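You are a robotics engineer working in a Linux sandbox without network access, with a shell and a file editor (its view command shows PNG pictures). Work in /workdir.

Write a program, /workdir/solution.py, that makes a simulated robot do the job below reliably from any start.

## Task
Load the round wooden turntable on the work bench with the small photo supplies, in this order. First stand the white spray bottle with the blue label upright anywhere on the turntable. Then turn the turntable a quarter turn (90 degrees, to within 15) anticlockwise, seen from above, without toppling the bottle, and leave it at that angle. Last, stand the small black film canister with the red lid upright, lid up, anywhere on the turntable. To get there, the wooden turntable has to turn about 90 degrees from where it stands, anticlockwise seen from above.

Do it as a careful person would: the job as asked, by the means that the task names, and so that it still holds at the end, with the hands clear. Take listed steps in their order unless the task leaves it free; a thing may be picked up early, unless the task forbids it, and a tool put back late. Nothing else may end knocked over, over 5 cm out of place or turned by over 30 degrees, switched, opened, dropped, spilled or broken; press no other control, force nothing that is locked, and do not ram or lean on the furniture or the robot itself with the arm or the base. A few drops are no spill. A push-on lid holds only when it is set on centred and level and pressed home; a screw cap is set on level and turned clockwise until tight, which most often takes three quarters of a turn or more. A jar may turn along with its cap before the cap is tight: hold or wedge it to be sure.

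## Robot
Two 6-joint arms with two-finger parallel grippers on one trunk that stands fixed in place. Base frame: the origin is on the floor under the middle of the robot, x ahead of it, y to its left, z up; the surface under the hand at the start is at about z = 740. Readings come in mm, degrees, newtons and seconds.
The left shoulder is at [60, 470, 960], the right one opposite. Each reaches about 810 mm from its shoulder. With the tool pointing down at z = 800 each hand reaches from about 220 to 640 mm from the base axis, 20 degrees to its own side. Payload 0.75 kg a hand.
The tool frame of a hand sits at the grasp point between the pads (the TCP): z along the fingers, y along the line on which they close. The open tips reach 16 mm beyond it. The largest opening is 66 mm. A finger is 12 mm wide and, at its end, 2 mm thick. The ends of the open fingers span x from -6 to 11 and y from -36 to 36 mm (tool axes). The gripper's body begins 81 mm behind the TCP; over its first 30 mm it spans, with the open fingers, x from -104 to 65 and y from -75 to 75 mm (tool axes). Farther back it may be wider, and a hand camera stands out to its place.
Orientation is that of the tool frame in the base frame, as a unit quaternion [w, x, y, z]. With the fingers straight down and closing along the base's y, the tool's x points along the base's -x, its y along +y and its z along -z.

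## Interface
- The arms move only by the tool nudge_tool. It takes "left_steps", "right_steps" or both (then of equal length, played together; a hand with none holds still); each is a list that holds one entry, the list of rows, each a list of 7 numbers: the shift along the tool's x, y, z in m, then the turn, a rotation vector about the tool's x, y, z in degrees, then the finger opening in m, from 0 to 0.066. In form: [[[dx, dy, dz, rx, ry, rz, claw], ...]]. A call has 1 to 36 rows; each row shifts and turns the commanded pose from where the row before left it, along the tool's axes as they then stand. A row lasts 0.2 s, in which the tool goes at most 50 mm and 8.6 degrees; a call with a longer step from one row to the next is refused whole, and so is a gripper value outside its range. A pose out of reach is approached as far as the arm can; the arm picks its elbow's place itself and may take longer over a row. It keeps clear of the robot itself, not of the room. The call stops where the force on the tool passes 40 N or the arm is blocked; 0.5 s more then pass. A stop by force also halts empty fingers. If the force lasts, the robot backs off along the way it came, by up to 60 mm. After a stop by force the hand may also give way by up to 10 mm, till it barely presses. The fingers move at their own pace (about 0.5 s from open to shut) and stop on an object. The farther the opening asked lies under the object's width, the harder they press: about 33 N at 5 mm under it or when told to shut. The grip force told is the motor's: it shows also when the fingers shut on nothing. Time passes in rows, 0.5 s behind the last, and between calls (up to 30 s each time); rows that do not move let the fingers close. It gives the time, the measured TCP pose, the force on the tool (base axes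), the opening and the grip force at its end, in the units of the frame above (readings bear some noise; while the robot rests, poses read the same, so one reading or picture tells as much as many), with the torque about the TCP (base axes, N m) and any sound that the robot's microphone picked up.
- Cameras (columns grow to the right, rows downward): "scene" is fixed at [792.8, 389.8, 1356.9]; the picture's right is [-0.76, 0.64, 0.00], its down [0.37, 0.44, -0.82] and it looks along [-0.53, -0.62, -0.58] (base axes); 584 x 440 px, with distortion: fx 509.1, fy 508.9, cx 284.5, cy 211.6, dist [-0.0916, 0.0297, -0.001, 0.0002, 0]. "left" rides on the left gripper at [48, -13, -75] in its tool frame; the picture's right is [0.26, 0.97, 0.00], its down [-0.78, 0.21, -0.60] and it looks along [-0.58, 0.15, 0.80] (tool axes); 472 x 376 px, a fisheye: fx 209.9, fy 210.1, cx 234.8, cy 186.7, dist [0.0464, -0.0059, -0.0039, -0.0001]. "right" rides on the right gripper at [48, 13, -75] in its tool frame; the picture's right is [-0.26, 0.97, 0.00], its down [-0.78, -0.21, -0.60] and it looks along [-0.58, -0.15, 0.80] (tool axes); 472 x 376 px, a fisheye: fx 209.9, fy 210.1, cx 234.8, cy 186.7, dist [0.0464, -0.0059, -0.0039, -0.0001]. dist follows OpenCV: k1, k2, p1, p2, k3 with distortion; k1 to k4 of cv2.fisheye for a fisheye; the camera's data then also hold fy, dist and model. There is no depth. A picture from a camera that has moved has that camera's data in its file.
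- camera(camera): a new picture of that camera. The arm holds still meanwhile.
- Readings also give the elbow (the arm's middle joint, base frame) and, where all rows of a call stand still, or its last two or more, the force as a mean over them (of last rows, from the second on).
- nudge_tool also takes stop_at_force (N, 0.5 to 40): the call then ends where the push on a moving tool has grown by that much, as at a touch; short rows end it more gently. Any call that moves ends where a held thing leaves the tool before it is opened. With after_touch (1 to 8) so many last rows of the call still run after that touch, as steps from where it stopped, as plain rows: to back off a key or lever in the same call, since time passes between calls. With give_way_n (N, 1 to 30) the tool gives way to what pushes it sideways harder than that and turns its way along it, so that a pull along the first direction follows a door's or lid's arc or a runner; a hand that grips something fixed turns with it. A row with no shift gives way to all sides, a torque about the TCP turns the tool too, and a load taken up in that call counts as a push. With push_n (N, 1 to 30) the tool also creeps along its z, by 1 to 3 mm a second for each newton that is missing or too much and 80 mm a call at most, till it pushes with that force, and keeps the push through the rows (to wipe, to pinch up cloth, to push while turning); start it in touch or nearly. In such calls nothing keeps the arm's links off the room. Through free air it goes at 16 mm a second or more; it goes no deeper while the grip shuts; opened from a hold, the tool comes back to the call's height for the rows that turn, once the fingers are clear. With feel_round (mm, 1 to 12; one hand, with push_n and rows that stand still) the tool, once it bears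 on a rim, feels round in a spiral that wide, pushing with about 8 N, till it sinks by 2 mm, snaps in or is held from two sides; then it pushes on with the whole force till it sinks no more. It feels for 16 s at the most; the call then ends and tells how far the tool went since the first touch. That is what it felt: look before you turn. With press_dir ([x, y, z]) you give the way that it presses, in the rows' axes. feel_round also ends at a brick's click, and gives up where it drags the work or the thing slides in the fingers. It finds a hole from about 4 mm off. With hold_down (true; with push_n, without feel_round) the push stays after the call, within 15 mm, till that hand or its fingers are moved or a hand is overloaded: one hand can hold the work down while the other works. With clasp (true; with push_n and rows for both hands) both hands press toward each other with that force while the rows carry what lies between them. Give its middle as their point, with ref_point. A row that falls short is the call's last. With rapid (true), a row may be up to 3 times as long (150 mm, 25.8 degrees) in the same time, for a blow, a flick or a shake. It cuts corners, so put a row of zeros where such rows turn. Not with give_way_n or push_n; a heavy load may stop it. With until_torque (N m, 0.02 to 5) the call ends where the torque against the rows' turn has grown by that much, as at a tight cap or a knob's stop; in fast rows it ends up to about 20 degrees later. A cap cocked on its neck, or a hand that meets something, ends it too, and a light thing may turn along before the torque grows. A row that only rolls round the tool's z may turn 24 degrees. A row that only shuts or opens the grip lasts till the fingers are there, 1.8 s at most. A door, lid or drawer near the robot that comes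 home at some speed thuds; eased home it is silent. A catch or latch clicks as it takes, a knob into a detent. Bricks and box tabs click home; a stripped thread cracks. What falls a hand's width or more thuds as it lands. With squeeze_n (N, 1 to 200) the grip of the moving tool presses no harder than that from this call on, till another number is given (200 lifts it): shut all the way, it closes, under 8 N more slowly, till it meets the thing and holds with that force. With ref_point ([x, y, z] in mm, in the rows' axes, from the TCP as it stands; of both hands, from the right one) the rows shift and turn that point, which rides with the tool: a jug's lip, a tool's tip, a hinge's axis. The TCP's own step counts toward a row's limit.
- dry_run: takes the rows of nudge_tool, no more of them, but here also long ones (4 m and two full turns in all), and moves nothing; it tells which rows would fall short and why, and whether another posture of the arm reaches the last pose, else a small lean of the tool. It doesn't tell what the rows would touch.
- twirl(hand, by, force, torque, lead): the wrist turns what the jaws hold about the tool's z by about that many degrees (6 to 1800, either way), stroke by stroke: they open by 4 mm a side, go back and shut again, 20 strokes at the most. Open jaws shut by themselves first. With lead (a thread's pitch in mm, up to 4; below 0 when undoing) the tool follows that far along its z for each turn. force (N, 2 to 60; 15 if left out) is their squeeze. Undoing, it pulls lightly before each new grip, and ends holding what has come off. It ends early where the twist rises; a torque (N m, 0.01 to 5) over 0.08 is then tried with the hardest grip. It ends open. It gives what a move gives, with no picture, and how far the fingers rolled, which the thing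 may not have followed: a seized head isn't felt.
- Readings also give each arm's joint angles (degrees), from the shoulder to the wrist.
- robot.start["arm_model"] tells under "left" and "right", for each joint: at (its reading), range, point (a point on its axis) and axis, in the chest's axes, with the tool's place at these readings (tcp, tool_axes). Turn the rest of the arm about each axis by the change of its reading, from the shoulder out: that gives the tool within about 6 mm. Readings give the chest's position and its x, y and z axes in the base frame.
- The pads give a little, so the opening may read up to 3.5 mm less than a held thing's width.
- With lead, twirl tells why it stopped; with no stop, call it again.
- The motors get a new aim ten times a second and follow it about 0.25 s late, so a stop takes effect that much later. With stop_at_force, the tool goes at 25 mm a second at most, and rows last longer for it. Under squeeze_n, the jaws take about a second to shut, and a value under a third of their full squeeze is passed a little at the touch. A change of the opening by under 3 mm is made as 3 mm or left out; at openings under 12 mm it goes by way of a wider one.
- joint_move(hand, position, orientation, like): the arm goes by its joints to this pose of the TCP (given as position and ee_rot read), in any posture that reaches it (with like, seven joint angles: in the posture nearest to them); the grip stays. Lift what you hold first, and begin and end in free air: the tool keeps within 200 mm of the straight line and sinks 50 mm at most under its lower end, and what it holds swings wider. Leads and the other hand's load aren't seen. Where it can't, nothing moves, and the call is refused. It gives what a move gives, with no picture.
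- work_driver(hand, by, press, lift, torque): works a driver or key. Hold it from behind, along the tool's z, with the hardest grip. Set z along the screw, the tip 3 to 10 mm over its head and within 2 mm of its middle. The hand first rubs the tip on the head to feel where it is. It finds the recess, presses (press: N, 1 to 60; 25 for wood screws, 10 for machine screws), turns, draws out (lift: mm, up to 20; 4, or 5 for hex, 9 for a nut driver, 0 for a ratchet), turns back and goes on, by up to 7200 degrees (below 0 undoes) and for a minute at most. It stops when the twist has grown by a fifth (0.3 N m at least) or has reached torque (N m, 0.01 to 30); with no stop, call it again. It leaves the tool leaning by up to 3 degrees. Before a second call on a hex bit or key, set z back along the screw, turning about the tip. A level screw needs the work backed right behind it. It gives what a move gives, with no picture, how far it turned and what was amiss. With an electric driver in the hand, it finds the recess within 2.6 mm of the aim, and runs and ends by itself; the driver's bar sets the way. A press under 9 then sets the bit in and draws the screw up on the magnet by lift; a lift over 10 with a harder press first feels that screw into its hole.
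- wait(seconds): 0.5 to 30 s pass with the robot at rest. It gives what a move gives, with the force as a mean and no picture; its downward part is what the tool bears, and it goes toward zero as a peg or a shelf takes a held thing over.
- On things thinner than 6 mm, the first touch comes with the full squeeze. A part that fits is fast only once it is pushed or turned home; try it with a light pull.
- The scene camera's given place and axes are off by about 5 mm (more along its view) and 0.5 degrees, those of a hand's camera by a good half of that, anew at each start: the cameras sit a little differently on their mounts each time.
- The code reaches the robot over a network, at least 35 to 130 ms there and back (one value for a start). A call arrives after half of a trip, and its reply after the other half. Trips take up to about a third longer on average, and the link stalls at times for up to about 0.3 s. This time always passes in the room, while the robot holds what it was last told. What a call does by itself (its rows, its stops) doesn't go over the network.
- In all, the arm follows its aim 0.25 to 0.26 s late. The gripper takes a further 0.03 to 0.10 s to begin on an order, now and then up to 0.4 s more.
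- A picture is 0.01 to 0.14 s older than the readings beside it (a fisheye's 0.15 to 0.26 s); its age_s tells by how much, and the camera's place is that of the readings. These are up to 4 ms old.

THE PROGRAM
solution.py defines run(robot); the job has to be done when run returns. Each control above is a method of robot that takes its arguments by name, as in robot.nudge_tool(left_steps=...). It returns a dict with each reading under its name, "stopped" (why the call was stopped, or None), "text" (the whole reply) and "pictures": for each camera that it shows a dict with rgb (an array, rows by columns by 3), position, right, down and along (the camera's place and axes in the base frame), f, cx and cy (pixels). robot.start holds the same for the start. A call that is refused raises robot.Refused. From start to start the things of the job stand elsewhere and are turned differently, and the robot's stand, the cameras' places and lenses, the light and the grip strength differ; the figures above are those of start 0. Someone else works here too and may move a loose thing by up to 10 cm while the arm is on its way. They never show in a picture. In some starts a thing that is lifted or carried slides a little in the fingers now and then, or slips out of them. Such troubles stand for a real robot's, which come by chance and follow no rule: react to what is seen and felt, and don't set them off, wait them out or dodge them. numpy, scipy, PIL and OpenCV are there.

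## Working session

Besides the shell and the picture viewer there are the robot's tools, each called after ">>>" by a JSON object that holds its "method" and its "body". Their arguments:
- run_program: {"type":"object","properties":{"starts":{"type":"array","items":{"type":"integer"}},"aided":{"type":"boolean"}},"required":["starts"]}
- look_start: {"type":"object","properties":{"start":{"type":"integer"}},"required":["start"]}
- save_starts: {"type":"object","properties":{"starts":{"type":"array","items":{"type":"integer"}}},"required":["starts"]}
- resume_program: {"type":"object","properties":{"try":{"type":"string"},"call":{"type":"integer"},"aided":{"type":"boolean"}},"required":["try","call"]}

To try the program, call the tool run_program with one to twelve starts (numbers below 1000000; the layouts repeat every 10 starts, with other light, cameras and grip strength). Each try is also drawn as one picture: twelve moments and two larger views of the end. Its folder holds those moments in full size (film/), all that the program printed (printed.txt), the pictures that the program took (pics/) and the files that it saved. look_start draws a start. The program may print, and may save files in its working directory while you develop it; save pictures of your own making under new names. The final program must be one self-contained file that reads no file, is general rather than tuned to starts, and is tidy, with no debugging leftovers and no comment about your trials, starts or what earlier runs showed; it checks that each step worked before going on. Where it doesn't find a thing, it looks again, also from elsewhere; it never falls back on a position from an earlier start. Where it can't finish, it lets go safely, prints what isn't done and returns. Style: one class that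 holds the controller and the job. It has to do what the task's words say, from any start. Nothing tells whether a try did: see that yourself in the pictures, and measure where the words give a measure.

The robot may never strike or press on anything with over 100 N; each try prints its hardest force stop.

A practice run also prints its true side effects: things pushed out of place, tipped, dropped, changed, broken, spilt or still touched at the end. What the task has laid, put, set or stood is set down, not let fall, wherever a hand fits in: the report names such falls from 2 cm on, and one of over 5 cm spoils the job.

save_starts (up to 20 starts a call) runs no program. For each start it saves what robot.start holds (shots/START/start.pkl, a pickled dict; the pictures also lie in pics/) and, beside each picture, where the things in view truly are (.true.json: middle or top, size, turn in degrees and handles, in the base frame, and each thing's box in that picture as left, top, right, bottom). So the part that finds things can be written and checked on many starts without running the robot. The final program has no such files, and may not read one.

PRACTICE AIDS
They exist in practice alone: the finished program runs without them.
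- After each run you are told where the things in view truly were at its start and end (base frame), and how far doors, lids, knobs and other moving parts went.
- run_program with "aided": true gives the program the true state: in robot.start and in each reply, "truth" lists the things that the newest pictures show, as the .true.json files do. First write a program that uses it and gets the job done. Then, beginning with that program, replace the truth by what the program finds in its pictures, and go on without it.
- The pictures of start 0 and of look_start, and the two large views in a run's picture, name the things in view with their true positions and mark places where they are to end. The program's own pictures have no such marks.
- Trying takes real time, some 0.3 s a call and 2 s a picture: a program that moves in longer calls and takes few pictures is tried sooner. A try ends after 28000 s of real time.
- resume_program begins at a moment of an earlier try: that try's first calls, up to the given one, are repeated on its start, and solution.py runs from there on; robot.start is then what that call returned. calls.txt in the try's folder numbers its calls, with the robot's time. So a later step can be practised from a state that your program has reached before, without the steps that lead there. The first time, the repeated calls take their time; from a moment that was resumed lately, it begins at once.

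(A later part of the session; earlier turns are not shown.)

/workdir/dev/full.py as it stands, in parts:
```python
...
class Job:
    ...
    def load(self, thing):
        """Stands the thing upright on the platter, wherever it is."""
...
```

```bash
cd /workdir; wc -l dev/ctl.py dev/vis.py; cat dev/ctl.py
```

```text
  675 dev/ctl.py
  336 dev/vis.py
 1011 total


# ---------------------------------------------------------------- the arm and its gripper

HANDS = ("left", "right")
OPEN = 66.0
UPPER_ARM, FOREARM, TOOL_LENGTH = 306.0, 300.0, 200.0
EASY_SPAN, FULL_SPAN = 555.0, 597.0
BEAM_FRONT, BEAM_TOP = 195.0, 850.0
TRAVEL_Z = 1000.0


def block(front, back):
    """Points that fill the space between two rectangles, each given as (z, x from, x to, y from, y to)."""
    def steps(a, b):
        return np.linspace(a, b, int(np.max(np.abs(np.subtract(a, b))) / 17) + 2)

    return np.array([(x, y, z) for z, x0, x1, y0, y1 in steps(front, back)
                     for x in steps(x0, x1) for y in steps(y0, y1)])


def finger_points(opening):
    """The two fingers, in the tool's axes."""
    sections = [(16, -4, 9, 0, 3), (10, -6, 11, 0, 5), (4, -8, 13, 1, 8), (-4, -11, 15, 1, 11),
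                (-45, -26, 28, 4, 26), (-76, -18, 18, 6, 26)]
    finger = np.vstack([block(a, b) for a, b in zip(sections, sections[1:])]) + [0, opening / 2, 0]
    return finger, finger * [1, -1, 1]


GRIPPER_BODY = np.vstack([
    block((-78, -19, 19, -75, 75), (-100, -19, 19, -75, 75)),      # rail
    block((-72, 19, 60, -25, 25), (-95, 19, 65, -25, 25)),         # hand camera
    block((-88, -40, -19, -26, 26), (-137, -40, 20, -26, 26)),     # motor
    block((-95, -104, -40, -26, 26), (-137, -118, -40, -26, 26)),  # bracket
    block((-137, -32, 32, -32, 32), (-230, -32, 32, -32, 32))])    # wrist


@lru_cache(maxsize=None)
def gripper_points(opening):
    return np.vstack([GRIPPER_BODY, *finger_points(opening)])


def tool_axes(azimuth, tilt, sway=0.0):
    """A tool that points down, tilted towards the azimuth and swayed about that direction."""
    return Rotation.from_euler("ZXY", [azimuth, sway, 180 - tilt], degrees=True).as_matrix()


def stand_off(axes):
    """From the grip to where a tool with these axes first looks at the thing: farther back, and higher than it."""
    back = -150 * axes[:, 2]
    return at_height(back, max(back[2], 125))


def ease(count):
    """Parts of the way, in count steps that start and end gently."""
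    return (1 - np.cos(np.linspace(0, np.pi, count + 1)[1:])) / 2


def post(found, thing, margin):
    """An upright cylinder (middle, radius, top) that encloses a thing."""
    radius, rise = (thing.radius, thing.height / 2) if upright(found) else (thing.height / 2, thing.radius)
    return found.middle, radius + margin, found.middle[2] + rise + margin / 3


def least_gap(beside, above):
    """The least distance from a solid of points that lie so far beside its wall and above its top."""
    return np.where((beside > 0) & (above > 0), np.hypot(beside, above), np.maximum(beside, above)).min()


def crowding(gap):
    """What it costs to come this near to an obstacle or a limit."""
    return max(0.0, 25.0 - gap) ** 2 / 50.0 if gap > 0 else np.inf


def cheapest(plans, further_cost):
    """The plan of least cost, where the further cost takes long to work out; None if none is possible."""
    best, least = None, np.inf
    for plan in sorted(plans, key=lambda plan: plan.cost):
        if plan.cost >= least:
            break
        cost = plan.cost + further_cost(plan)
        if cost < least:
            best, least = Record(**{**vars(plan), "cost": cost}), cost
    return best


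class Job:
    """The controller and the job. A pose is the TCP's position (mm) with the matrix of the tool's axes."""

    def __init__(self, robot):
        self.robot = robot
        self.readings = dict(robot.start)
        chest = np.array(robot.start["chest position"])
        self.shoulder = {hand: chest + robot.start["arm_model"][hand]["point"][1] for hand in HANDS}
        self.aim = {hand: self.pose(hand) for hand in HANDS}
        self.claw = {hand: OPEN for hand in HANDS}
        self.platter = None
        self.first_grains = []
        self.angle = 0.0
        self.known = {}

    # ------------------------------------------------------------ moving

    def pose(self, hand):
        w, x, y, z = self.readings[hand + "_ee_rot"]
        return np.array(self.readings[hand + "_position"], float), Rotation.from_quat([x, y, z, w]).as_matrix()

    def is_near(self, hand, pose, distance):
        """Whether the hand is within this distance of the pose, and turned much like it."""
        position, axes = self.pose(hand)
        turn = np.degrees(Rotation.from_matrix(axes.T @ pose[1]).magnitude())
        return np.linalg.norm(position - pose[0]) < distance and turn < 12

    def facing(self, hand, position, tilt, swing=0.0):
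        """The pose that tilts away from the shoulder, or by swing degrees to the left of that."""
        return position, tool_axes(bearing(position - self.shoulder[hand]) + swing, tilt)

    def wrist(self, hand, pose):
        """The wrist's place, counted from the shoulder."""
        return pose[0] - TOOL_LENGTH * pose[1][:, 2] - self.shoulder[hand]

    def posture(self, hand, pose):
        """The elbow's place, counted from the shoulder, and the wrist's roll, bend and twist for this pose."""
        wrist = self.wrist(hand, pose)
        span, azimuth = min(np.linalg.norm(wrist), FULL_SPAN), bearing(wrist)
        slope = np.arcsin(wrist[2] / span) + np.arccos((span**2 + UPPER_ARM**2 - FOREARM**2) / (2 * span * UPPER_ARM))
        elbow = UPPER_ARM * (np.cos(slope) * heading(azimuth) + np.sin(slope) * UP)
        ahead, side = (wrist - elbow) / FOREARM, heading(azimuth + 90)
        joint = np.array([np.cross(side, ahead), side, ahead]) @ pose[1]
        return elbow, np.degrees(np.arctan2([-joint[1, 2], np.hypot(*joint[:2, 2]), -joint[2, 1]],
                                            [joint[0, 2], joint[2, 2], -joint[2, 0]]))

    def polar(self, hand, pose):
        """A pose as (distance, height, azimuth, swing, tilt, sway) about the shoulder."""
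        position, axes = pose
        azimuth = bearing(position - self.shoulder[hand])
        swing, sway, pitch = Rotation.from_matrix(rotation(-azimuth * UP) @ axes).as_euler("ZXY", degrees=True)
        return np.array([apart(position, self.shoulder[hand]), position[2], azimuth, swing, 180 - pitch % 360, sway])

    def cartesian(self, hand, polar):
        """The pose of these polar values, drawn in towards the shoulder as far as the reach demands."""
        distance, height, azimuth, swing, tilt, sway = polar
        position = at_height(self.shoulder[hand] + distance * heading(azimuth), height)
        axes = tool_axes(azimuth + swing, tilt, sway)
        wrist = self.wrist(hand, (position, axes))
        span = np.interp(height, [TRAVEL_Z - 100, TRAVEL_Z], [FULL_SPAN, EASY_SPAN])
        excess = np.hypot(*wrist[:2]) - np.sqrt(span**2 - wrist[2] ** 2)
        return position - max(excess, 0) * heading(bearing(wrist)), axes

    def path(self, hand, start, end, pace=30.0):
        """Poses that ease from one pose to another at about pace mm a row, swinging round the shoulder."""
        first = self.polar(hand, start)
        change = self.polar(hand, end) - first
        excess = start[0] - self.cartesian(hand, first)[0]
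        length = np.linalg.norm([*change[:2], np.radians(change[2]) * (first[0] + max(change[0], 0))])
        turn = abs(change[2] + change[3]) + np.abs(change[4:]).sum()
        parts = ease(int(max((length + np.linalg.norm(excess)) / pace, turn / 5.4)) + 1)
        poses = [self.cartesian(hand, first + part * change) for part in parts]
        return [(position + (1 - part) * excess, axes) for part, (position, axes) in zip(parts, poses)]

    def command(self, hand, pose, control, arguments):
        """Calls a control that moves the hand to this pose; False if the robot refused, stopped or fell short."""
        try:
            reply = control(**arguments)
        except self.robot.Refused:
            return False
        self.readings.update(reply)
        arrived = not reply["stopped"] and not any("out of reach" in name for name in reply)
        self.aim[hand] = pose if arrived else self.pose(hand)
        return arrived

    def follow(self, hand, poses):
        """Commands the poses, one a row."""
        for first in range(0, len(poses), 36):
            rows, (last, last_axes) = [], self.aim[hand]
            for position, axes in poses[first:first + 36]:
                turn = Rotation.from_matrix(last_axes.T @ axes).as_rotvec(degrees=True)
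                rows.append(np.r_[(position - last) @ last_axes / 1000, turn, self.claw[hand] / 1000].tolist())
                last, last_axes = position, axes
            if not self.command(hand, (last, last_axes), self.robot.nudge_tool, {hand + "_steps": [rows]}):
                return False
        return True

    def anchor(self, hand, pose):
        """Sets the commanded pose and the wrist's posture outright: rows only step on from wherever these are."""
        pose = self.cartesian(hand, self.polar(hand, pose))
        self.command(hand, pose, self.robot.joint_move, {
            "hand": hand, "position": pose[0].tolist(),
            "orientation": np.roll(Rotation.from_matrix(pose[1]).as_quat(), 1).tolist(),
            "like": np.r_[self.readings[hand + "_joint angles"][:4], self.posture(hand, pose)[1]].tolist()})

    def move(self, hand, pose, pace=30.0):
        """Goes to the pose. A stretched arm's own friction can set off the force stop; it then goes on."""
        for _ in range(5):
            if self.follow(hand, self.path(hand, self.aim[hand], pose, pace)):
                return True
            stretched = np.linalg.norm(self.wrist(hand, self.aim[hand])) > EASY_SPAN
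            if not (stretched and "force" in (self.readings["stopped"] or "")):
                break
        return False

    def shift(self, hand, by, pace=10.0):
        position, axes = self.aim[hand]
        return self.move(hand, (position + by, axes), pace)

    def wrist_locks(self, hand, pose):
        """Whether the wrist would come straight, where it locks, or roll too far on the direct way to the pose."""
        roll, bend, _ = np.transpose([self.posture(hand, step)[1] for step in self.path(hand, self.aim[hand], pose)])
        return bend.min() < 8 or np.abs(roll).max() > 150

    def travel(self, hand, pose):
        """Goes up, across above everything on the bench, and down to the pose."""
        start, end = ((at_height(position, max(position[2], TRAVEL_Z)), axes)
                      for position, axes in (self.aim[hand], pose))
        if self.aim[hand][0][2] < TRAVEL_Z - 1:
            self.move(hand, start, pace=25)
            self.anchor(hand, start)
        stops = [self.facing(hand, start[0], 20), end] if self.wrist_locks(hand, end) else [end]
        return self.pose(hand)[0][2] > TRAVEL_Z - 55 and all(self.move(hand, stop) for stop in stops) \
            and (pose[0][2] >= TRAVEL_Z or self.move(hand, pose, pace=20))

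    def park(self, hand, inward=15.0):
        position = self.shoulder[hand] + 280 * heading(inward if hand == "right" else -inward) + 70 * UP
        if np.linalg.norm(self.aim[hand][0] - position) > 5:
            self.travel(hand, self.facing(hand, position, 20))

    def reach(self, hand, pose, opening=OPEN):
        """Brings the hand to the pose, with the other hand out of its way."""
        self.park(HANDS[hand == "left"])
        self.claw[hand] = opening
        direct = self.is_near(hand, pose, 60) and not self.wrist_locks(hand, pose)
        return self.move(hand, pose) if direct else self.travel(hand, pose)

    def grip(self, hand, opening):
        self.claw[hand] = opening
        self.follow(hand, [self.aim[hand]])

    def holds(self, hand, thing):
        return thing.grip + 2.5 < self.readings[hand + "_opening"] < 2 * thing.radius + 5

    def back_off(self, hand, distance=130.0):
        """Draws the fingers back the way they point, rising first by as much as the arm sags."""
        self.shift(hand, 22 * UP, pace=12)
        self.shift(hand, -distance * self.aim[hand][1][:, 2], pace=15)

    def touch_down(self, hand, expected, lowest):
        """Lowers the hand in small steps till it no longer follows; False if that is not so by the lowest height."""
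        heights = [self.pose(hand)[0][2]]
        while len(heights) < 40 and heights[-1] > lowest:
            if not self.shift(hand, -UP * max(3.0, heights[-1] - expected - 10), pace=4):
< truncated lines 277-414 >
....sign(found.middle[2] - rise - (BENCH_Z + PLATTER_Z) / 2) < 5]

    def seek_platter(self, view, around, radius):
        """The platter's fit near a place; None if it does not show well."""
        poses = [(at_height(spot, PLATTER_Z - PLATTER.height / 2), UP) for spot in spots_round(around, radius)]
        found = search(view, PLATTER, poses, LEANS if view.fisheye else LEANS[:1], keep=3)[0]
        print('platter_in', found.score.round(2), found.middle.round(), found.lean.round(1))  #D
        return found if found.score > 0.45 else None

    def aligned(self, view):
        """The view, corrected so that it shows the platter where that is known to be; None if it does not show it.

        A difference too large for the camera's error means that the platter has been moved.
        """
        found = self.seek_platter(view, self.platter, 100)
        if found and apart(found.middle, self.platter) > 45:
            self.platter = found.middle
        return found and leaned(view, found.lean, self.platter - found.middle)

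    def look_at_platter(self, side=0.0):
        """Brings a hand's camera over the platter's near side and takes the platter's place from there."""
        hand = self.nearest_hand()
        position = self.platter + 110 * heading(bearing(self.shoulder[hand] - self.platter) + side)
        self.reach(hand, self.facing(hand, at_height(position, TRAVEL_Z), 25))
        view = self.look(hand)
        found = self.seek_platter(view, self.platter, 100)
        if found:
            self.platter = found.middle
        return found and leaned(view, found.lean)

    def platter_views(self):
        """Pictures that show the platter, beginning with those that take the least moving."""
        def unhindered():
            for hand in HANDS:
                self.park(hand)
            return self.aligned(self.look("scene"))

        ways = (lambda: self.aligned(self.look("scene")), unhindered, self.look_at_platter,
                lambda: self.look_at_platter(50), lambda: self.look_at_platter(-50))
        return filter(None, (way() for way in ways))

    def find_platter(self):
        """Finds the platter, checks it from above and notes how its wood grain lies."""
        for view in self.views():
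            found = self.seek_platter(view, (500, 0), 600)
            if found:
                self.platter = found.middle
                if close := self.look_at_platter():
                    self.first_grains = [grain(leaned(view, found.lean), found.middle), grain(close, self.platter)]
                    return True
        return False

    def measure_angle(self):
        """Reads from the wood grain how far the platter has turned in all; False if no picture tells."""
        for view, first in ((view, first) for view in self.platter_views() for first in self.first_grains):
            likeness, angle = grain_turn(first, grain(view, self.platter))
            print('angle', likeness.round(2), angle)  #D
            if likeness > 0.4:
                for found in filter(self.on_platter, self.known.values()):
                    found.middle = self.platter + rotation((angle - self.angle) * UP) @ (found.middle - self.platter)
                self.angle = angle
                return True
        return False

    def is_loaded(self, found):
        return upright(found) and apart(found.middle, self.platter) < 140

    def identify(self, view, thing, around):
        """The thing, standing or lying, near a place; None if the picture does not show it there."""
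        fits = self.seek(view, thing, around, 130)[:1]
        if not fits or fits[0].score < 0.7:
            fits += self.seek(view, thing, around, 130, LYING)[:1]
        for f in fits: print('inspect', thing.name, f.score.round(2), f.middle.round(1), f.axis.round(1), f.lean.round(1))  #D
        return max((found for found in fits if found.score > 0.45),
                   key=lambda found: found.score + 0.13 * upright(found), default=None)

    def stands(self, thing):
        """Whether the thing is seen to stand on the platter."""
        print('S')  #D
        for view in self.platter_views():
            found = self.identify(view, thing, self.platter)
            if found and found.score > 0.55 and self.is_loaded(found):
                self.known[thing.name] = found
                return True
        return False

    def sightings(self, thing):
        """Places where the thing may be, from one picture after another."""
        tried = []
        for view in self.views():
            view = (not view.fisheye and self.aligned(view)) or view
            fits = self.seek(view, thing, (500, 0), 700)
            if thing.name in self.known:
                fits += self.seek(view, thing, self.known[thing.name].middle, 200, LYING)
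            for found in sorted(fits, key=lambda found: -found.score)[:2]:
                print('sighting', thing.name, found.score.round(2), found.middle.round(), found.axis.round(1))  #D
                if found.score > 0.5 and sum(apart(found.middle, other) < 50 for other in tried) < 2:
                    tried.append(found.middle)
                    yield found

    def track(self, hand, thing, guess):
        """The thing's place from close by; None if it is no longer at the guess."""
        fits = self.seek(self.look(hand), colourless(thing), guess.middle, 80, [guess.axis])[:1]
        for f in fits: print('inspect', thing.name, f.score.round(2), f.middle.round(1), f.axis.round(1), f.lean.round(1))  #D
        return next((found for found in fits if found.score > 0.48 and apart(found.middle, guess.middle) < 30), None)

    def held_bands(self, thing, plan, heights):
        """The bands that the held thing shows now, for each of these heights of the grip on it."""
        view, (position, axes) = self.look(plan.hand), self.pose(plan.hand)
        axis = axes @ tool_axes(0, plan.tilt).T @ UP
        return np.array([bands(view, thing, position - height * axis, axis) for height in heights])

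    # ------------------------------------------------------------ taking and setting down

    def close_in(self, thing, found):
        """Steers open fingers up to the thing by the hand's camera; gives the plan, or None if it is not there."""
        for _ in range(4):
            plan = self.plan_grasp(thing, found)
            if plan is None:
                return None
            print('plan', plan.hand, plan.tilt, plan.swing, plan.height, plan.opening, round(plan.cost, 1))  #D
            hand, back = plan.hand, -plan.axes[:, 2]
            self.reach(hand, (found.middle + plan.offset + stand_off(plan.axes), plan.axes))
            guess, found = found, self.identify(self.look(hand), thing, found.middle)
            if found is None:
                return None
            self.known[thing.name] = found
            if apart(found.middle, guess.middle) > 35 or found.axis @ guess.axis < 0.99:
                continue
            for distance in (80, 40):
                self.move(hand, (found.middle + plan.offset + distance * back, plan.axes), pace=15)
                closer = self.track(hand, thing, found)
                if closer is None:
                    self.back_off(hand, 130 - distance)
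                    break
                found = self.known[thing.name] = closer
            else:
                return plan
        return None

    def take(self, thing, plan):
        """Goes the last stretch and grips; True if the thing is between the fingers."""
        hand, target = plan.hand, self.known[thing.name].middle + plan.offset
        if not self.is_near(hand, (target, plan.axes), 80):
            return False
        self.claw[hand] = plan.opening
        self.shift(hand, target - self.pose(hand)[0], pace=7)
        error = target - self.pose(hand)[0]
        if 2.5 < np.linalg.norm(error) < 15:
            self.shift(hand, error, pace=5)
        print('take', error.round(1), (target - self.pose(hand)[0]).round(1))  #D
        if not self.is_near(hand, (target, plan.axes), 10):
            return False
        self.grip(hand, thing.grip)
        return self.holds(hand, thing)

    def carry(self, thing, plan):
        """Lifts the held thing and brings it, upright, over a free spot on the platter; False if that went wrong.

        The thing may slide down between the fingers, so the height of the grip on it is measured after each move.
        """
        hand = plan.hand
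        way = self.plan_carry(hand, thing, self.pose(hand), self.spots(hand, thing, plan.tilt, plan.height))
        if way is None:
            return False
        print('carry', (way.pose[0] - self.platter).round()[:2], int(self.polar(hand, way.pose)[3]), way.lift, round(way.cost, 1))  #D
        as_taken = self.held_bands(thing, plan, [plan.height])[0]
        heights = plan.height + np.arange(-4, 0.4 * thing.height, 2)
        for _ in range(6):
            lacking = PLATTER_Z + plan.height + way.lift - self.pose(hand)[0][2]
            if lacking > 5:
                moved = self.shift(hand, UP * (lacking + 3))
            else:
                moved = self.move(hand, (at_height(way.pose[0], self.aim[hand][0][2]), way.pose[1]), pace=12)
            if not (moved and self.holds(hand, thing)):
                break
            likeness = self.held_bands(thing, plan, heights) @ as_taken
            if likeness.max() > 0.25:
                plan.height = heights[likeness.argmax()]
            print('in_hand', f'{likeness.max():.2f}/{plan.height:.0f}')  #D
            if lacking <= 5:
                return True
        return False

    def set_down(self, thing, plan):
        """Lowers the thing onto what is under it; False if it is not held till then."""
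        hand = plan.hand
        if not self.holds(hand, thing):
            return False
        floor = PLATTER_Z if apart(self.pose(hand)[0], self.platter) < PLATTER.radius else BENCH_Z
        landed = self.touch_down(hand, floor + plan.height, floor + thing.grip_heights[0] - 25)
        self.shift(hand, 5 * UP, pace=4)
        self.look(hand)  #D
        return landed and self.holds(hand, thing)

    def load(self, thing):
        """Stands the thing upright on the platter, wherever it is."""
        for _ in range(6):
            if thing.name in self.known and self.on_platter(self.known[thing.name]) and self.stands(thing):
                return True
            plan = next(filter(None, (self.close_in(thing, found) for found in self.sightings(thing))), None)
            if plan is None:
                return False
            hand = plan.hand
            carried = self.take(thing, plan) and self.carry(thing, plan)
            landed = self.set_down(thing, plan)
            guess = Record(middle=self.pose(hand)[0], axis=UP)
            self.grip(hand, OPEN if carried else plan.opening)
            self.back_off(hand)
            found = self.identify(self.look(hand), thing, guess.middle)
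            self.known[thing.name] = found or guess
            if landed and found and self.is_loaded(found):
                return True
            self.park(hand)
        return False

    # ------------------------------------------------------------ turning

    def fingertip_pose(self, stroke, part, height=PLATTER_Z):
        """The pose that has the shut fingers' tip this part of the way along a stroke."""
        tip = at_height(self.platter + stroke.radius * heading(stroke.end - (1 - part) * stroke.by), height)
        axes = self.facing(stroke.hand, tip, stroke.tilt, stroke.swing)[1]
        return tip - axes @ [7, 0, 16], axes

    def plan_stroke(self, by):
        """A fingertip stroke for this angle, or else for half of it, that keeps clear of what rides on the platter.

        The tip is drawn towards the shoulder as it lifts, so a stroke that ends nearest the shoulder is the most exact.
        """
        def risk(stroke, part):
            turn = rotation(part * stroke.by * UP)
            posts = [(self.platter + turn @ (middle - self.platter) if apart(middle, self.platter) < PLATTER.radius
                      else middle, radius, top) for middle, radius, top in self.posts()]
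            return max(self.risk(stroke.hand, self.fingertip_pose(stroke, part, PLATTER_Z + rise), 0, posts)
                       for rise in (-10, 45))

        strokes = [Record(hand=hand, by=share * by, end=bearing(self.shoulder[hand] - self.platter) + end,
                          radius=radius, tilt=tilt, swing=swing,
                          cost=(abs(end - 0.15 * by) + abs(tilt - 20) + abs(swing) + radius) / 20 + 12 * (1 - share))
                   for hand, share, end, radius, tilt, swing
                   in product(HANDS, (1, 0.5), range(-120, 121, 15), (125, 138), range(0, 51, 10), (-40, 0, 40))]
        return cheapest(strokes, lambda stroke: max(risk(stroke, part) for part in np.linspace(0, 1, 4)))

    def stroke(self, by):
        """Rests the fingertips on the platter and leads it round by this angle."""
        stroke = self.plan_stroke(by)
        print('stroke', stroke)  #D
        if stroke is None:
            return
        hand = stroke.hand
        touch = self.fingertip_pose(stroke, 0)[0][2]
        if self.reach(hand, self.fingertip_pose(stroke, 0, PLATTER_Z + 25), 0) \
                and self.touch_down(hand, touch + 2, touch - 23):
            height, parts = PLATTER_Z + self.aim[hand][0][2] - touch, ease(min(36, 8 + int(abs(by) / 3)))
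            self.follow(hand, [self.fingertip_pose(stroke, part, height) for part in parts])
            self.look("scene")  #D
        self.shift(hand, 45 * UP, pace=5)
        self.shift(hand, -120 * self.aim[hand][1][:, 2], pace=25)

    def turn_to(self, goal, within):
        """Turns the platter till it is seen to stand at this angle from its first. It trails the soft arm a little."""
        for _ in range(7):
            if not self.measure_angle():
                return False
            if abs(goal - self.angle) <= within:
                return True
            self.look_at_platter()
            self.stroke(1.06 * (goal - self.angle))
        return False

    # ------------------------------------------------------------ the job

    def run(self):
        steps = [("find the turntable", self.find_platter),
                 ("stand the spray bottle on the turntable", lambda: self.load(BOTTLE)),
                 ("turn the turntable a quarter turn", lambda: self.turn_to(90, 5) and self.load(BOTTLE)),
                 ("stand the film canister on the turntable", lambda: self.load(CANISTER)),
                 ("check that all of it still holds",
                  lambda: self.turn_to(90, 11) and self.load(BOTTLE) and self.load(CANISTER))]
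        while steps and steps[0][1]():
            steps.pop(0)
        for hand in HANDS:
            self.park(hand)
        print("Not done: " + "; ".join(name for name, _ in steps) if steps else "Done.")


def run(robot):
    Job(robot).run()
```

```bash
cd /workdir; diff dev/ctl_v4.py dev/ctl.py; cat dev/build.sh dev/buildf.sh dev/final.sh; ls runs | tail -30
```

```text
47a48,53
> def stand_off(axes):
>     """From the grip to where a tool with these axes first looks at the thing: farther back, and higher than it."""
>     back = -150 * axes[:, 2]
>     return at_height(back, max(back[2], 125))
> 
> 
101a108,113
>     def is_near(self, hand, pose, distance):
>         """Whether the hand is within this distance of the pose, and turned much like it."""
>         position, axes = self.pose(hand)
>         turn = np.degrees(Rotation.from_matrix(axes.T @ pose[1]).magnitude())
>         return np.linalg.norm(position - pose[0]) < distance and turn < 12
> 
109a122,132
>     def posture(self, hand, pose):
>         """The elbow's place, counted from the shoulder, and the wrist's roll, bend and twist for this pose."""
>         wrist = self.wrist(hand, pose)
>         span, azimuth = min(np.linalg.norm(wrist), FULL_SPAN), bearing(wrist)
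>         slope = np.arcsin(wrist[2] / span) + np.arccos((span**2 + UPPER_ARM**2 - FOREARM**2) / (2 * span * UPPER_ARM))
>         elbow = UPPER_ARM * (np.cos(slope) * heading(azimuth) + np.sin(slope) * UP)
>         ahead, side = (wrist - elbow) / FOREARM, heading(azimuth + 90)
>         joint = np.array([np.cross(side, ahead), side, ahead]) @ pose[1]
>         return elbow, np.degrees(np.arctan2([-joint[1, 2], np.hypot(*joint[:2, 2]), -joint[2, 1]],
>                                             [joint[0, 2], joint[2, 2], -joint[2, 0]]))
> 
129,131c152,155
<         start = self.polar(hand, start)
<         change = self.polar(hand, end) - start
<         length = np.linalg.norm([*change[:2], np.radians(change[2]) * (start[0] + max(change[0], 0))])
---
>         first = self.polar(hand, start)
>         change = self.polar(hand, end) - first
>         excess = start[0] - self.cartesian(hand, first)[0]
>         length = np.linalg.norm([*change[:2], np.radians(change[2]) * (first[0] + max(change[0], 0))])
133c157,159
<         return [self.cartesian(hand, start + part * change) for part in ease(int(max(length / pace, turn / 5.4)) + 1)]
---
>         parts = ease(int(max((length + np.linalg.norm(excess)) / pace, turn / 5.4)) + 1)
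>         poses = [self.cartesian(hand, first + part * change) for part in parts]
>         return [(position + (1 - part) * excess, axes) for part, (position, axes) in zip(parts, poses)]
158,163c184,190
<     def anchor(self, hand):
<         """Sets the commanded pose outright: rows only step from it, and it can get displaced."""
<         position, axes = self.aim[hand]
<         self.command(hand, self.aim[hand], self.robot.joint_move, {
<             "hand": hand, "position": position.tolist(), "like": self.readings[hand + "_joint angles"],
<             "orientation": np.roll(Rotation.from_matrix(axes).as_quat(), 1).tolist()})
---
>     def anchor(self, hand, pose):
>         """Sets the commanded pose and the wrist's posture outright: rows only step on from wherever these are."""
>         pose = self.cartesian(hand, self.polar(hand, pose))
>         self.command(hand, pose, self.robot.joint_move, {
>             "hand": hand, "position": pose[0].tolist(),
>             "orientation": np.roll(Rotation.from_matrix(pose[1]).as_quat(), 1).tolist(),
>             "like": np.r_[self.readings[hand + "_joint angles"][:4], self.posture(hand, pose)[1]].tolist()})
178a206,210
>     def wrist_locks(self, hand, pose):
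>         """Whether the wrist would come straight, where it locks, or roll too far on the direct way to the pose."""
>         roll, bend, _ = np.transpose([self.posture(hand, step)[1] for step in self.path(hand, self.aim[hand], pose)])
>         return bend.min() < 8 or np.abs(roll).max() > 150
> 
181,188c213,220
<         position, axes = pose
<         rise = TRAVEL_Z - self.aim[hand][0][2]
<         if rise > 1:
<             self.shift(hand, rise * UP, pace=25)
<             self.anchor(hand)
<         return self.pose(hand)[0][2] > TRAVEL_Z - 55 \
<             and self.move(hand, (at_height(position, max(position[2], TRAVEL_Z)), axes)) \
<             and (position[2] >= TRAVEL_Z or self.move(hand, pose, pace=20))
---
>         start, end = ((at_height(position, max(position[2], TRAVEL_Z)), axes)
>                       for position, axes in (self.aim[hand], pose))
>         if self.aim[hand][0][2] < TRAVEL_Z - 1:
>             self.move(hand, start, pace=25)
>             self.anchor(hand, start)
>         stops = [self.facing(hand, start[0], 20), end] if self.wrist_locks(hand, end) else [end]
>         return self.pose(hand)[0][2] > TRAVEL_Z - 55 and all(self.move(hand, stop) for stop in stops) \
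>             and (pose[0][2] >= TRAVEL_Z or self.move(hand, pose, pace=20))
199c231,232
<         return (self.travel if np.linalg.norm(pose[0] - self.aim[hand][0]) > 60 else self.move)(hand, pose)
---
>         direct = self.is_near(hand, pose, 60) and not self.wrist_locks(hand, pose)
>         return self.move(hand, pose) if direct else self.travel(hand, pose)
235,241c268
<         azimuth, slope = bearing(wrist), np.arcsin(wrist[2] / span)
<         slope += np.arccos((span**2 + UPPER_ARM**2 - FOREARM**2) / (2 * span * UPPER_ARM))
<         elbow = UPPER_ARM * (np.cos(slope) * heading(azimuth) + np.sin(slope) * UP)
<         ahead, side = (wrist - elbow) / FOREARM, heading(azimuth + 90)
<         joint = np.array([np.cross(side, ahead), side, ahead]) @ axes
<         roll, bend, twist = np.degrees(np.arctan2([joint[1, 2], np.hypot(*joint[:2, 2]), joint[2, 1]],
<                                                   [joint[0, 2], joint[2, 2], -joint[2, 0]]))
---
>         elbow, (roll, bend, twist) = self.posture(hand, pose)
273c300
<             if apart(position, self.platter) < 115:
---
>             if apart(position, self.platter) < 110:
287c314
<             poses += [(position - distance * axes[:, 2], axes) for distance in (50, 100)]
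---
>             poses += [(position - distance * axes[:, 2], axes) for distance in (50, 100, 130)]
319c346,347
<             cost = self.risk(plan.hand, (position - 80 * plan.axes[:, 2], plan.axes), OPEN, posts)
---
>             cost = max(self.risk(plan.hand, (position + offset, plan.axes), OPEN, posts)
>                        for offset in (stand_off(plan.axes), -80 * plan.axes[:, 2]))
425c453
<         return upright(found) and apart(found.middle, self.platter) < 135
---
>         return upright(found) and apart(found.middle, self.platter) < 140
430c458
<         if not fits or fits[0].score < 0.65:
---
>         if not fits or fits[0].score < 0.7:
434c462
<                    key=lambda found: found.score + 0.08 * upright(found), default=None)
---
>                    key=lambda found: found.score + 0.13 * upright(found), default=None)
482,483c510
<             hover = found.middle + plan.offset + at_height(150 * back, max(150 * back[2], 125))
<             self.reach(hand, (hover, plan.axes))
---
>             self.reach(hand, (found.middle + plan.offset + stand_off(plan.axes), plan.axes))
503a531,532
>         if not self.is_near(hand, (target, plan.axes), 80):
>             return False
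510c539
<         if np.linalg.norm(target - self.pose(hand)[0]) > 10:
---
>         if not self.is_near(hand, (target, plan.axes), 10):
cd /workdir; cat dev/vis.py dev/ctl.py > dev/full.py; cat dev/full.py dev/logwrap.py dev/quiet.py > solution.py; python3 -c "import solution"
cd /workdir; cat dev/vis.py dev/ctl.py > dev/full.py; cat dev/full.py dev/faults.py dev/logwrap.py dev/quiet.py dev/faults2.py > solution.py; python3 -c "import solution"
cd /workdir; cat dev/vis.py dev/ctl.py | grep -v '#D$' > ${1:-solution.py}; awk 'length>120{print FILENAME": "FNR": "length}' ${1:-solution.py}; python3 -m pyflakes ${1:-solution.py} 2>/dev/null; python3 -m py_compile ${1:-solution.py}
014_start109
014_start113
014_start119
015_start101
015_start120
015_start121
015_start122
015_start123
015_start124
015_start125
015_start126
015_start127
015_start128
015_start13
015_start19
016_start130
016_start131
016_start132
016_start133
016_start134
016_start135
016_start136
016_start137
016_start138
016_start139
017_start131
017_start132
017_start133
017_start135
017_start139
```

```bash
cd /workdir; sed -n 250,395p dev/ctl.py; cat dev/logwrap.py dev/quiet.py
```

```text
            if not self.shift(hand, -UP * max(3.0, heights[-1] - expected - 10), pace=4):
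                break
            heights.append(self.pose(hand)[0][2])
            push = self.readings[hand + "_ft_force"][2]
            stalled = len(heights) > 3 and heights[-4] - heights[-1] < 2.5
            if push > 20 or (stalled and (push > 12 or heights[0] - heights[-1] > 3)):
                return True
        return False

    # ------------------------------------------------------------ planning

    def risk(self, hand, pose, opening, posts):
        """A cost for how near a pose comes to the arm's limits, the bench, the robot's own beam and the posts."""
        position, axes = pose
        wrist = self.wrist(hand, pose)
        span = np.linalg.norm(wrist)
        if span >= FULL_SPAN:
            return np.inf
        elbow, (roll, bend, twist) = self.posture(hand, pose)
        gaps = [0.6 * (FULL_SPAN - span), elbow[2] - 47, np.hypot(*wrist[:2]) - 120,
                140 - abs(roll), 2 * (bend - 7), 2 * (124 - bend), 170 - abs(twist)]
        forearm = self.shoulder[hand] + np.linspace(elbow, wrist, 15)
        for points, girth in ((gripper_points(opening) @ axes.T + position, 0), (forearm, 38)):
            gaps.append(points[:, 2].min() - girth - BENCH_Z + 12)
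            gaps.append(least_gap(points[:, 0] - BEAM_FRONT, points[:, 2] - BEAM_TOP) - girth + 4)
            gaps += [least_gap(apart(points, middle) - radius, points[:, 2] - top) - girth
                     for middle, radius, top in posts]
        return sum(map(crowding, gaps))

    def posts(self, but=None):
        """The things known so far, as obstacles."""
        return [post(self.known[thing.name], thing, 20) for thing in (BOTTLE, CANISTER)
                if thing is not but and thing.name in self.known]

    def nearest_hand(self):
        return min(HANDS, key=lambda hand: apart(self.platter, self.shoulder[hand]))

    def spots(self, hand, thing, tilt, height):
        """Poses that stand the thing on the platter, when it is held at this tilt and height.

        The bottle is best off where the quarter turn takes it away from the robot, the canister near the arm.
        """
        if thing is BOTTLE:
            best, leeway = self.platter + 30 * heading(bearing(self.platter) - 90), 20
        else:
            best, leeway = self.platter + 95 * heading(bearing(self.shoulder[hand] - self.platter)), 50
        posts = self.posts(but=thing) + [(self.platter, PLATTER.radius, PLATTER_Z - 12)]
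        spots = []
        for x, y, swing in product(range(-180, 181, 30), range(-180, 181, 30), range(-90, 91, 30)):
            position = at_height(best + [x, y, 0], PLATTER_Z + height)
            if apart(position, self.platter) < 110:
                pose = self.facing(hand, position, tilt, swing)
                cost = self.risk(hand, pose, OPEN, posts) + np.hypot(x, y) / leeway + abs(swing) / 40
                spots.append(Record(pose=pose, cost=cost))
        return spots

    def plan_carry(self, hand, thing, start, spots):
        """The spot to carry the thing to and the lift above it: low if the way is free, else over the bottle."""
        posts = self.posts(but=thing)

        def way(plan):
            position, axes = plan.pose
            above = position + plan.lift * UP
            poses = self.path(hand, (at_height(start[0], above[2]), start[1]), (above, axes), pace=25)
            poses += [(position - distance * axes[:, 2], axes) for distance in (50, 100, 130)]
            return max(self.risk(hand, pose, 2 * thing.radius, posts) for pose in poses)

        return cheapest([Record(pose=spot.pose, lift=lift, cost=spot.cost + extra) for spot in spots
                         for lift, extra in ((24, 0), (BOTTLE.height + 30, 15))], way)

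    def plan_grasp(self, thing, found):
        """The roomiest way to take the thing from where it is, such that it can then be stood on the platter."""
        posts = self.posts(but=thing) + [(self.platter, PLATTER.radius, PLATTER_Z - 12 * self.on_platter(found))]
        spots = lru_cache(maxsize=None)(lambda hand, tilt, height: self.spots(hand, thing, tilt, height))
        plans = []
        for hand, tilt, height in product(HANDS, range(-25, 81, 5), thing.grip_heights):
            position = found.middle + (height - thing.height / 2) * found.axis
            if not upright(found):
                position[2] += 22 - thing.radius
            x, y, z = (GRIPPER_BODY @ tool_axes(0, tilt).T).T
            headroom = least_gap(np.hypot(x, y) - thing.rings[-1, 1], z + height - thing.height)
            cost = crowding(2 * headroom - 25) + abs(tilt - 30) / 15
            cost += 12 * (height - thing.grip_heights[0]) / thing.height
            if cost == np.inf:
                continue
            for swing in range(-90, 91, 10) if upright(found) else (-20, 0, 20):
                pose = self.facing(hand, position, tilt, swing) if upright(found) else \
                    (position, tool_axes(bearing(found.axis), tilt - 90, swing))
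                plans += [Record(hand=hand, offset=position - found.middle, axes=pose[1], tilt=tilt, height=height,
                                 swing=swing,  #D
                                 opening=opening,
                                 cost=cost + self.risk(hand, pose, opening, posts) + abs(swing) / 20 + extra)
                          for opening, extra in ((OPEN, 0), (2 * thing.radius + 16, 1))]

        def further(plan):
            position = found.middle + plan.offset
            cost = max(self.risk(plan.hand, (position + offset, plan.axes), OPEN, posts)
                       for offset in (stand_off(plan.axes), -80 * plan.axes[:, 2]))
            carry = cost < np.inf and self.plan_carry(plan.hand, thing, (position, plan.axes),
                                                      spots(plan.hand, plan.tilt, plan.height))
            return cost + carry.cost if carry else np.inf

        return cheapest(plans, further)

    # ------------------------------------------------------------ seeing

    def look(self, camera):
        picture = self.robot.camera(camera=camera)["pictures"][camera]
        if camera == "scene":
            return make_view(picture)
        position, axes = self.pose(camera)
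        view = make_view(picture, position)
        for finger in finger_points(self.readings[camera + "_opening"]):
            pixels = project(view, finger @ axes.T + position)
            cv2.fillConvexPoly(view.clear, cv2.convexHull(pixels.astype(np.int32)), 0)
        return view

    def views(self):
        """Pictures of the bench: the scene camera's, and the hand cameras' from several places."""
        yield self.look("scene")
        for inward, hand in product((15, 50, -10), HANDS):
            self.park(hand, inward)
            yield self.look(hand)
            yield self.look("scene")

    def on_platter(self, found):
        return apart(found.middle, self.platter) < PLATTER.radius

    def seek(self, view, thing, around, radius, axes=(UP,)):
        """Fits of the thing near a place, on the bench or on the platter, the likeliest first."""
        rise = thing.height / 2 if axes[0][2] > 0.5 else thing.radius
        poses = []
        for spot in spots_round(around, radius):
            beyond = apart(spot, self.platter) - PLATTER.radius
            poses += [(at_height(spot, floor + rise), axis) for axis in axes
                      for floor, there in ((BENCH_Z, beyond > -30), (PLATTER_Z, beyond < 20)) if there]
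        fits = search(view, thing, poses, LEANS if view.fisheye and len(axes) == 1 else LEANS[:1])
        return [found for found in fits if (apart(found.middle, self.platter) - PLATTER.radius)
                * np.sign(found.middle[2] - rise - (BENCH_Z + PLATTER_Z) / 2) < 5]

    def seek_platter(self, view, around, radius):
        """The platter's fit near a place; None if it does not show well."""
        poses = [(at_height(spot, PLATTER_Z - PLATTER.height / 2), UP) for spot in spots_round(around, radius)]
        found = search(view, PLATTER, poses, LEANS if view.fisheye else LEANS[:1], keep=3)[0]
        print('platter_in', found.score.round(2), found.middle.round(), found.lean.round(1))  #D
        return found if found.score > 0.45 else None


_run = run


def run(robot):
    import pickle, traceback
    log = [("start", robot.start, {})]

    def brief(r):
        out = []
        for t in r.get("truth") or []:
            if t["name"] in ("lens cleaner spray", "film canister"):
                out.append(f"{t['name'][0].upper().replace('L','B').replace('F','C')}{[int(v) for v in t['centre']]}/{t['tilt']}")
            if t["name"] == "wooden turntable":
                out.append(f"T{t['now']}")
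        return " ".join(out)

    class Proxy:
        start = {k: v for k, v in robot.start.items() if k != "truth"}
        Refused = robot.Refused

        def __getattr__(self, name):
            def call(**k):
                try:
                    r = getattr(robot, name)(**k)
                except robot.Refused as e:
                    print("  # REFUSED", name, str(e)[:200]); raise
                log.append((name, r, k))
                if name == "camera":
                    print(f"  #{len(log)-1} cam {k['camera']} {brief(r)}")
                elif name == "dry_run":
                    print(f"  #{len(log)-1} dry {r['text'][:150]!r}")
                else:
                    h = k.get("hand") or ("left" if "left_steps" in k else "right")
                    n = len(k[h + "_steps"][0]) if h + "_steps" in k else 0
                    print(f"  #{len(log)-1} {name[:5]} {h[0]} n={n} t={r['clock']} {r[h+'_position']} F{[round(v) for v in r[h+'_ft_force']]} op {r[h+'_opening']}/{round(r[h+'_grip_force'])} j{[round(v) for v in r[h+'_joint angles'][4:]]}"
                          + (f" STOP {r['stopped']}" if r["stopped"] else "") + "".join(f" {a}={b}" for a, b in r.items() if "sound" in a or "heard" in a) + "".join(f" STOP short {b}" for a, b in r.items() if "out of reach" in a))
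                return {a: b for a, b in r.items() if a != "truth"}
            return call

    try:
        _run(Proxy())
    finally:
        pickle.dump(log, open("log.pkl", "wb"))


_run2 = run


def run(robot):
    import contextlib, traceback
    with open("out.txt", "w") as f, contextlib.redirect_stdout(f):
        try:
            _run2(robot)
        except Exception:
            print(traceback.format_exc())
            raise
```

```bash
cd /workdir; cat > dev/jm.py <<'E'
import sys, glob, pickle, numpy as np
for d in sorted(glob.glob('runs/'+sys.argv[1]+'*')):
    try: L = pickle.load(open(glob.glob(d+'/**/log.pkl', recursive=True)[0],'rb'))
    except Exception as e: print(d, e); continue
    print(d, type(L), len(L))
    print(L[3] if not isinstance(L[3],(tuple,list)) else [type(x) for x in L[3]])
    break
E
python3 dev/jm.py 017 | cut -c1-1500
```

```text
runs/017_start131 <class 'list'> 96
[<class 'str'>, <class 'dict'>, <class 'dict'>]
```

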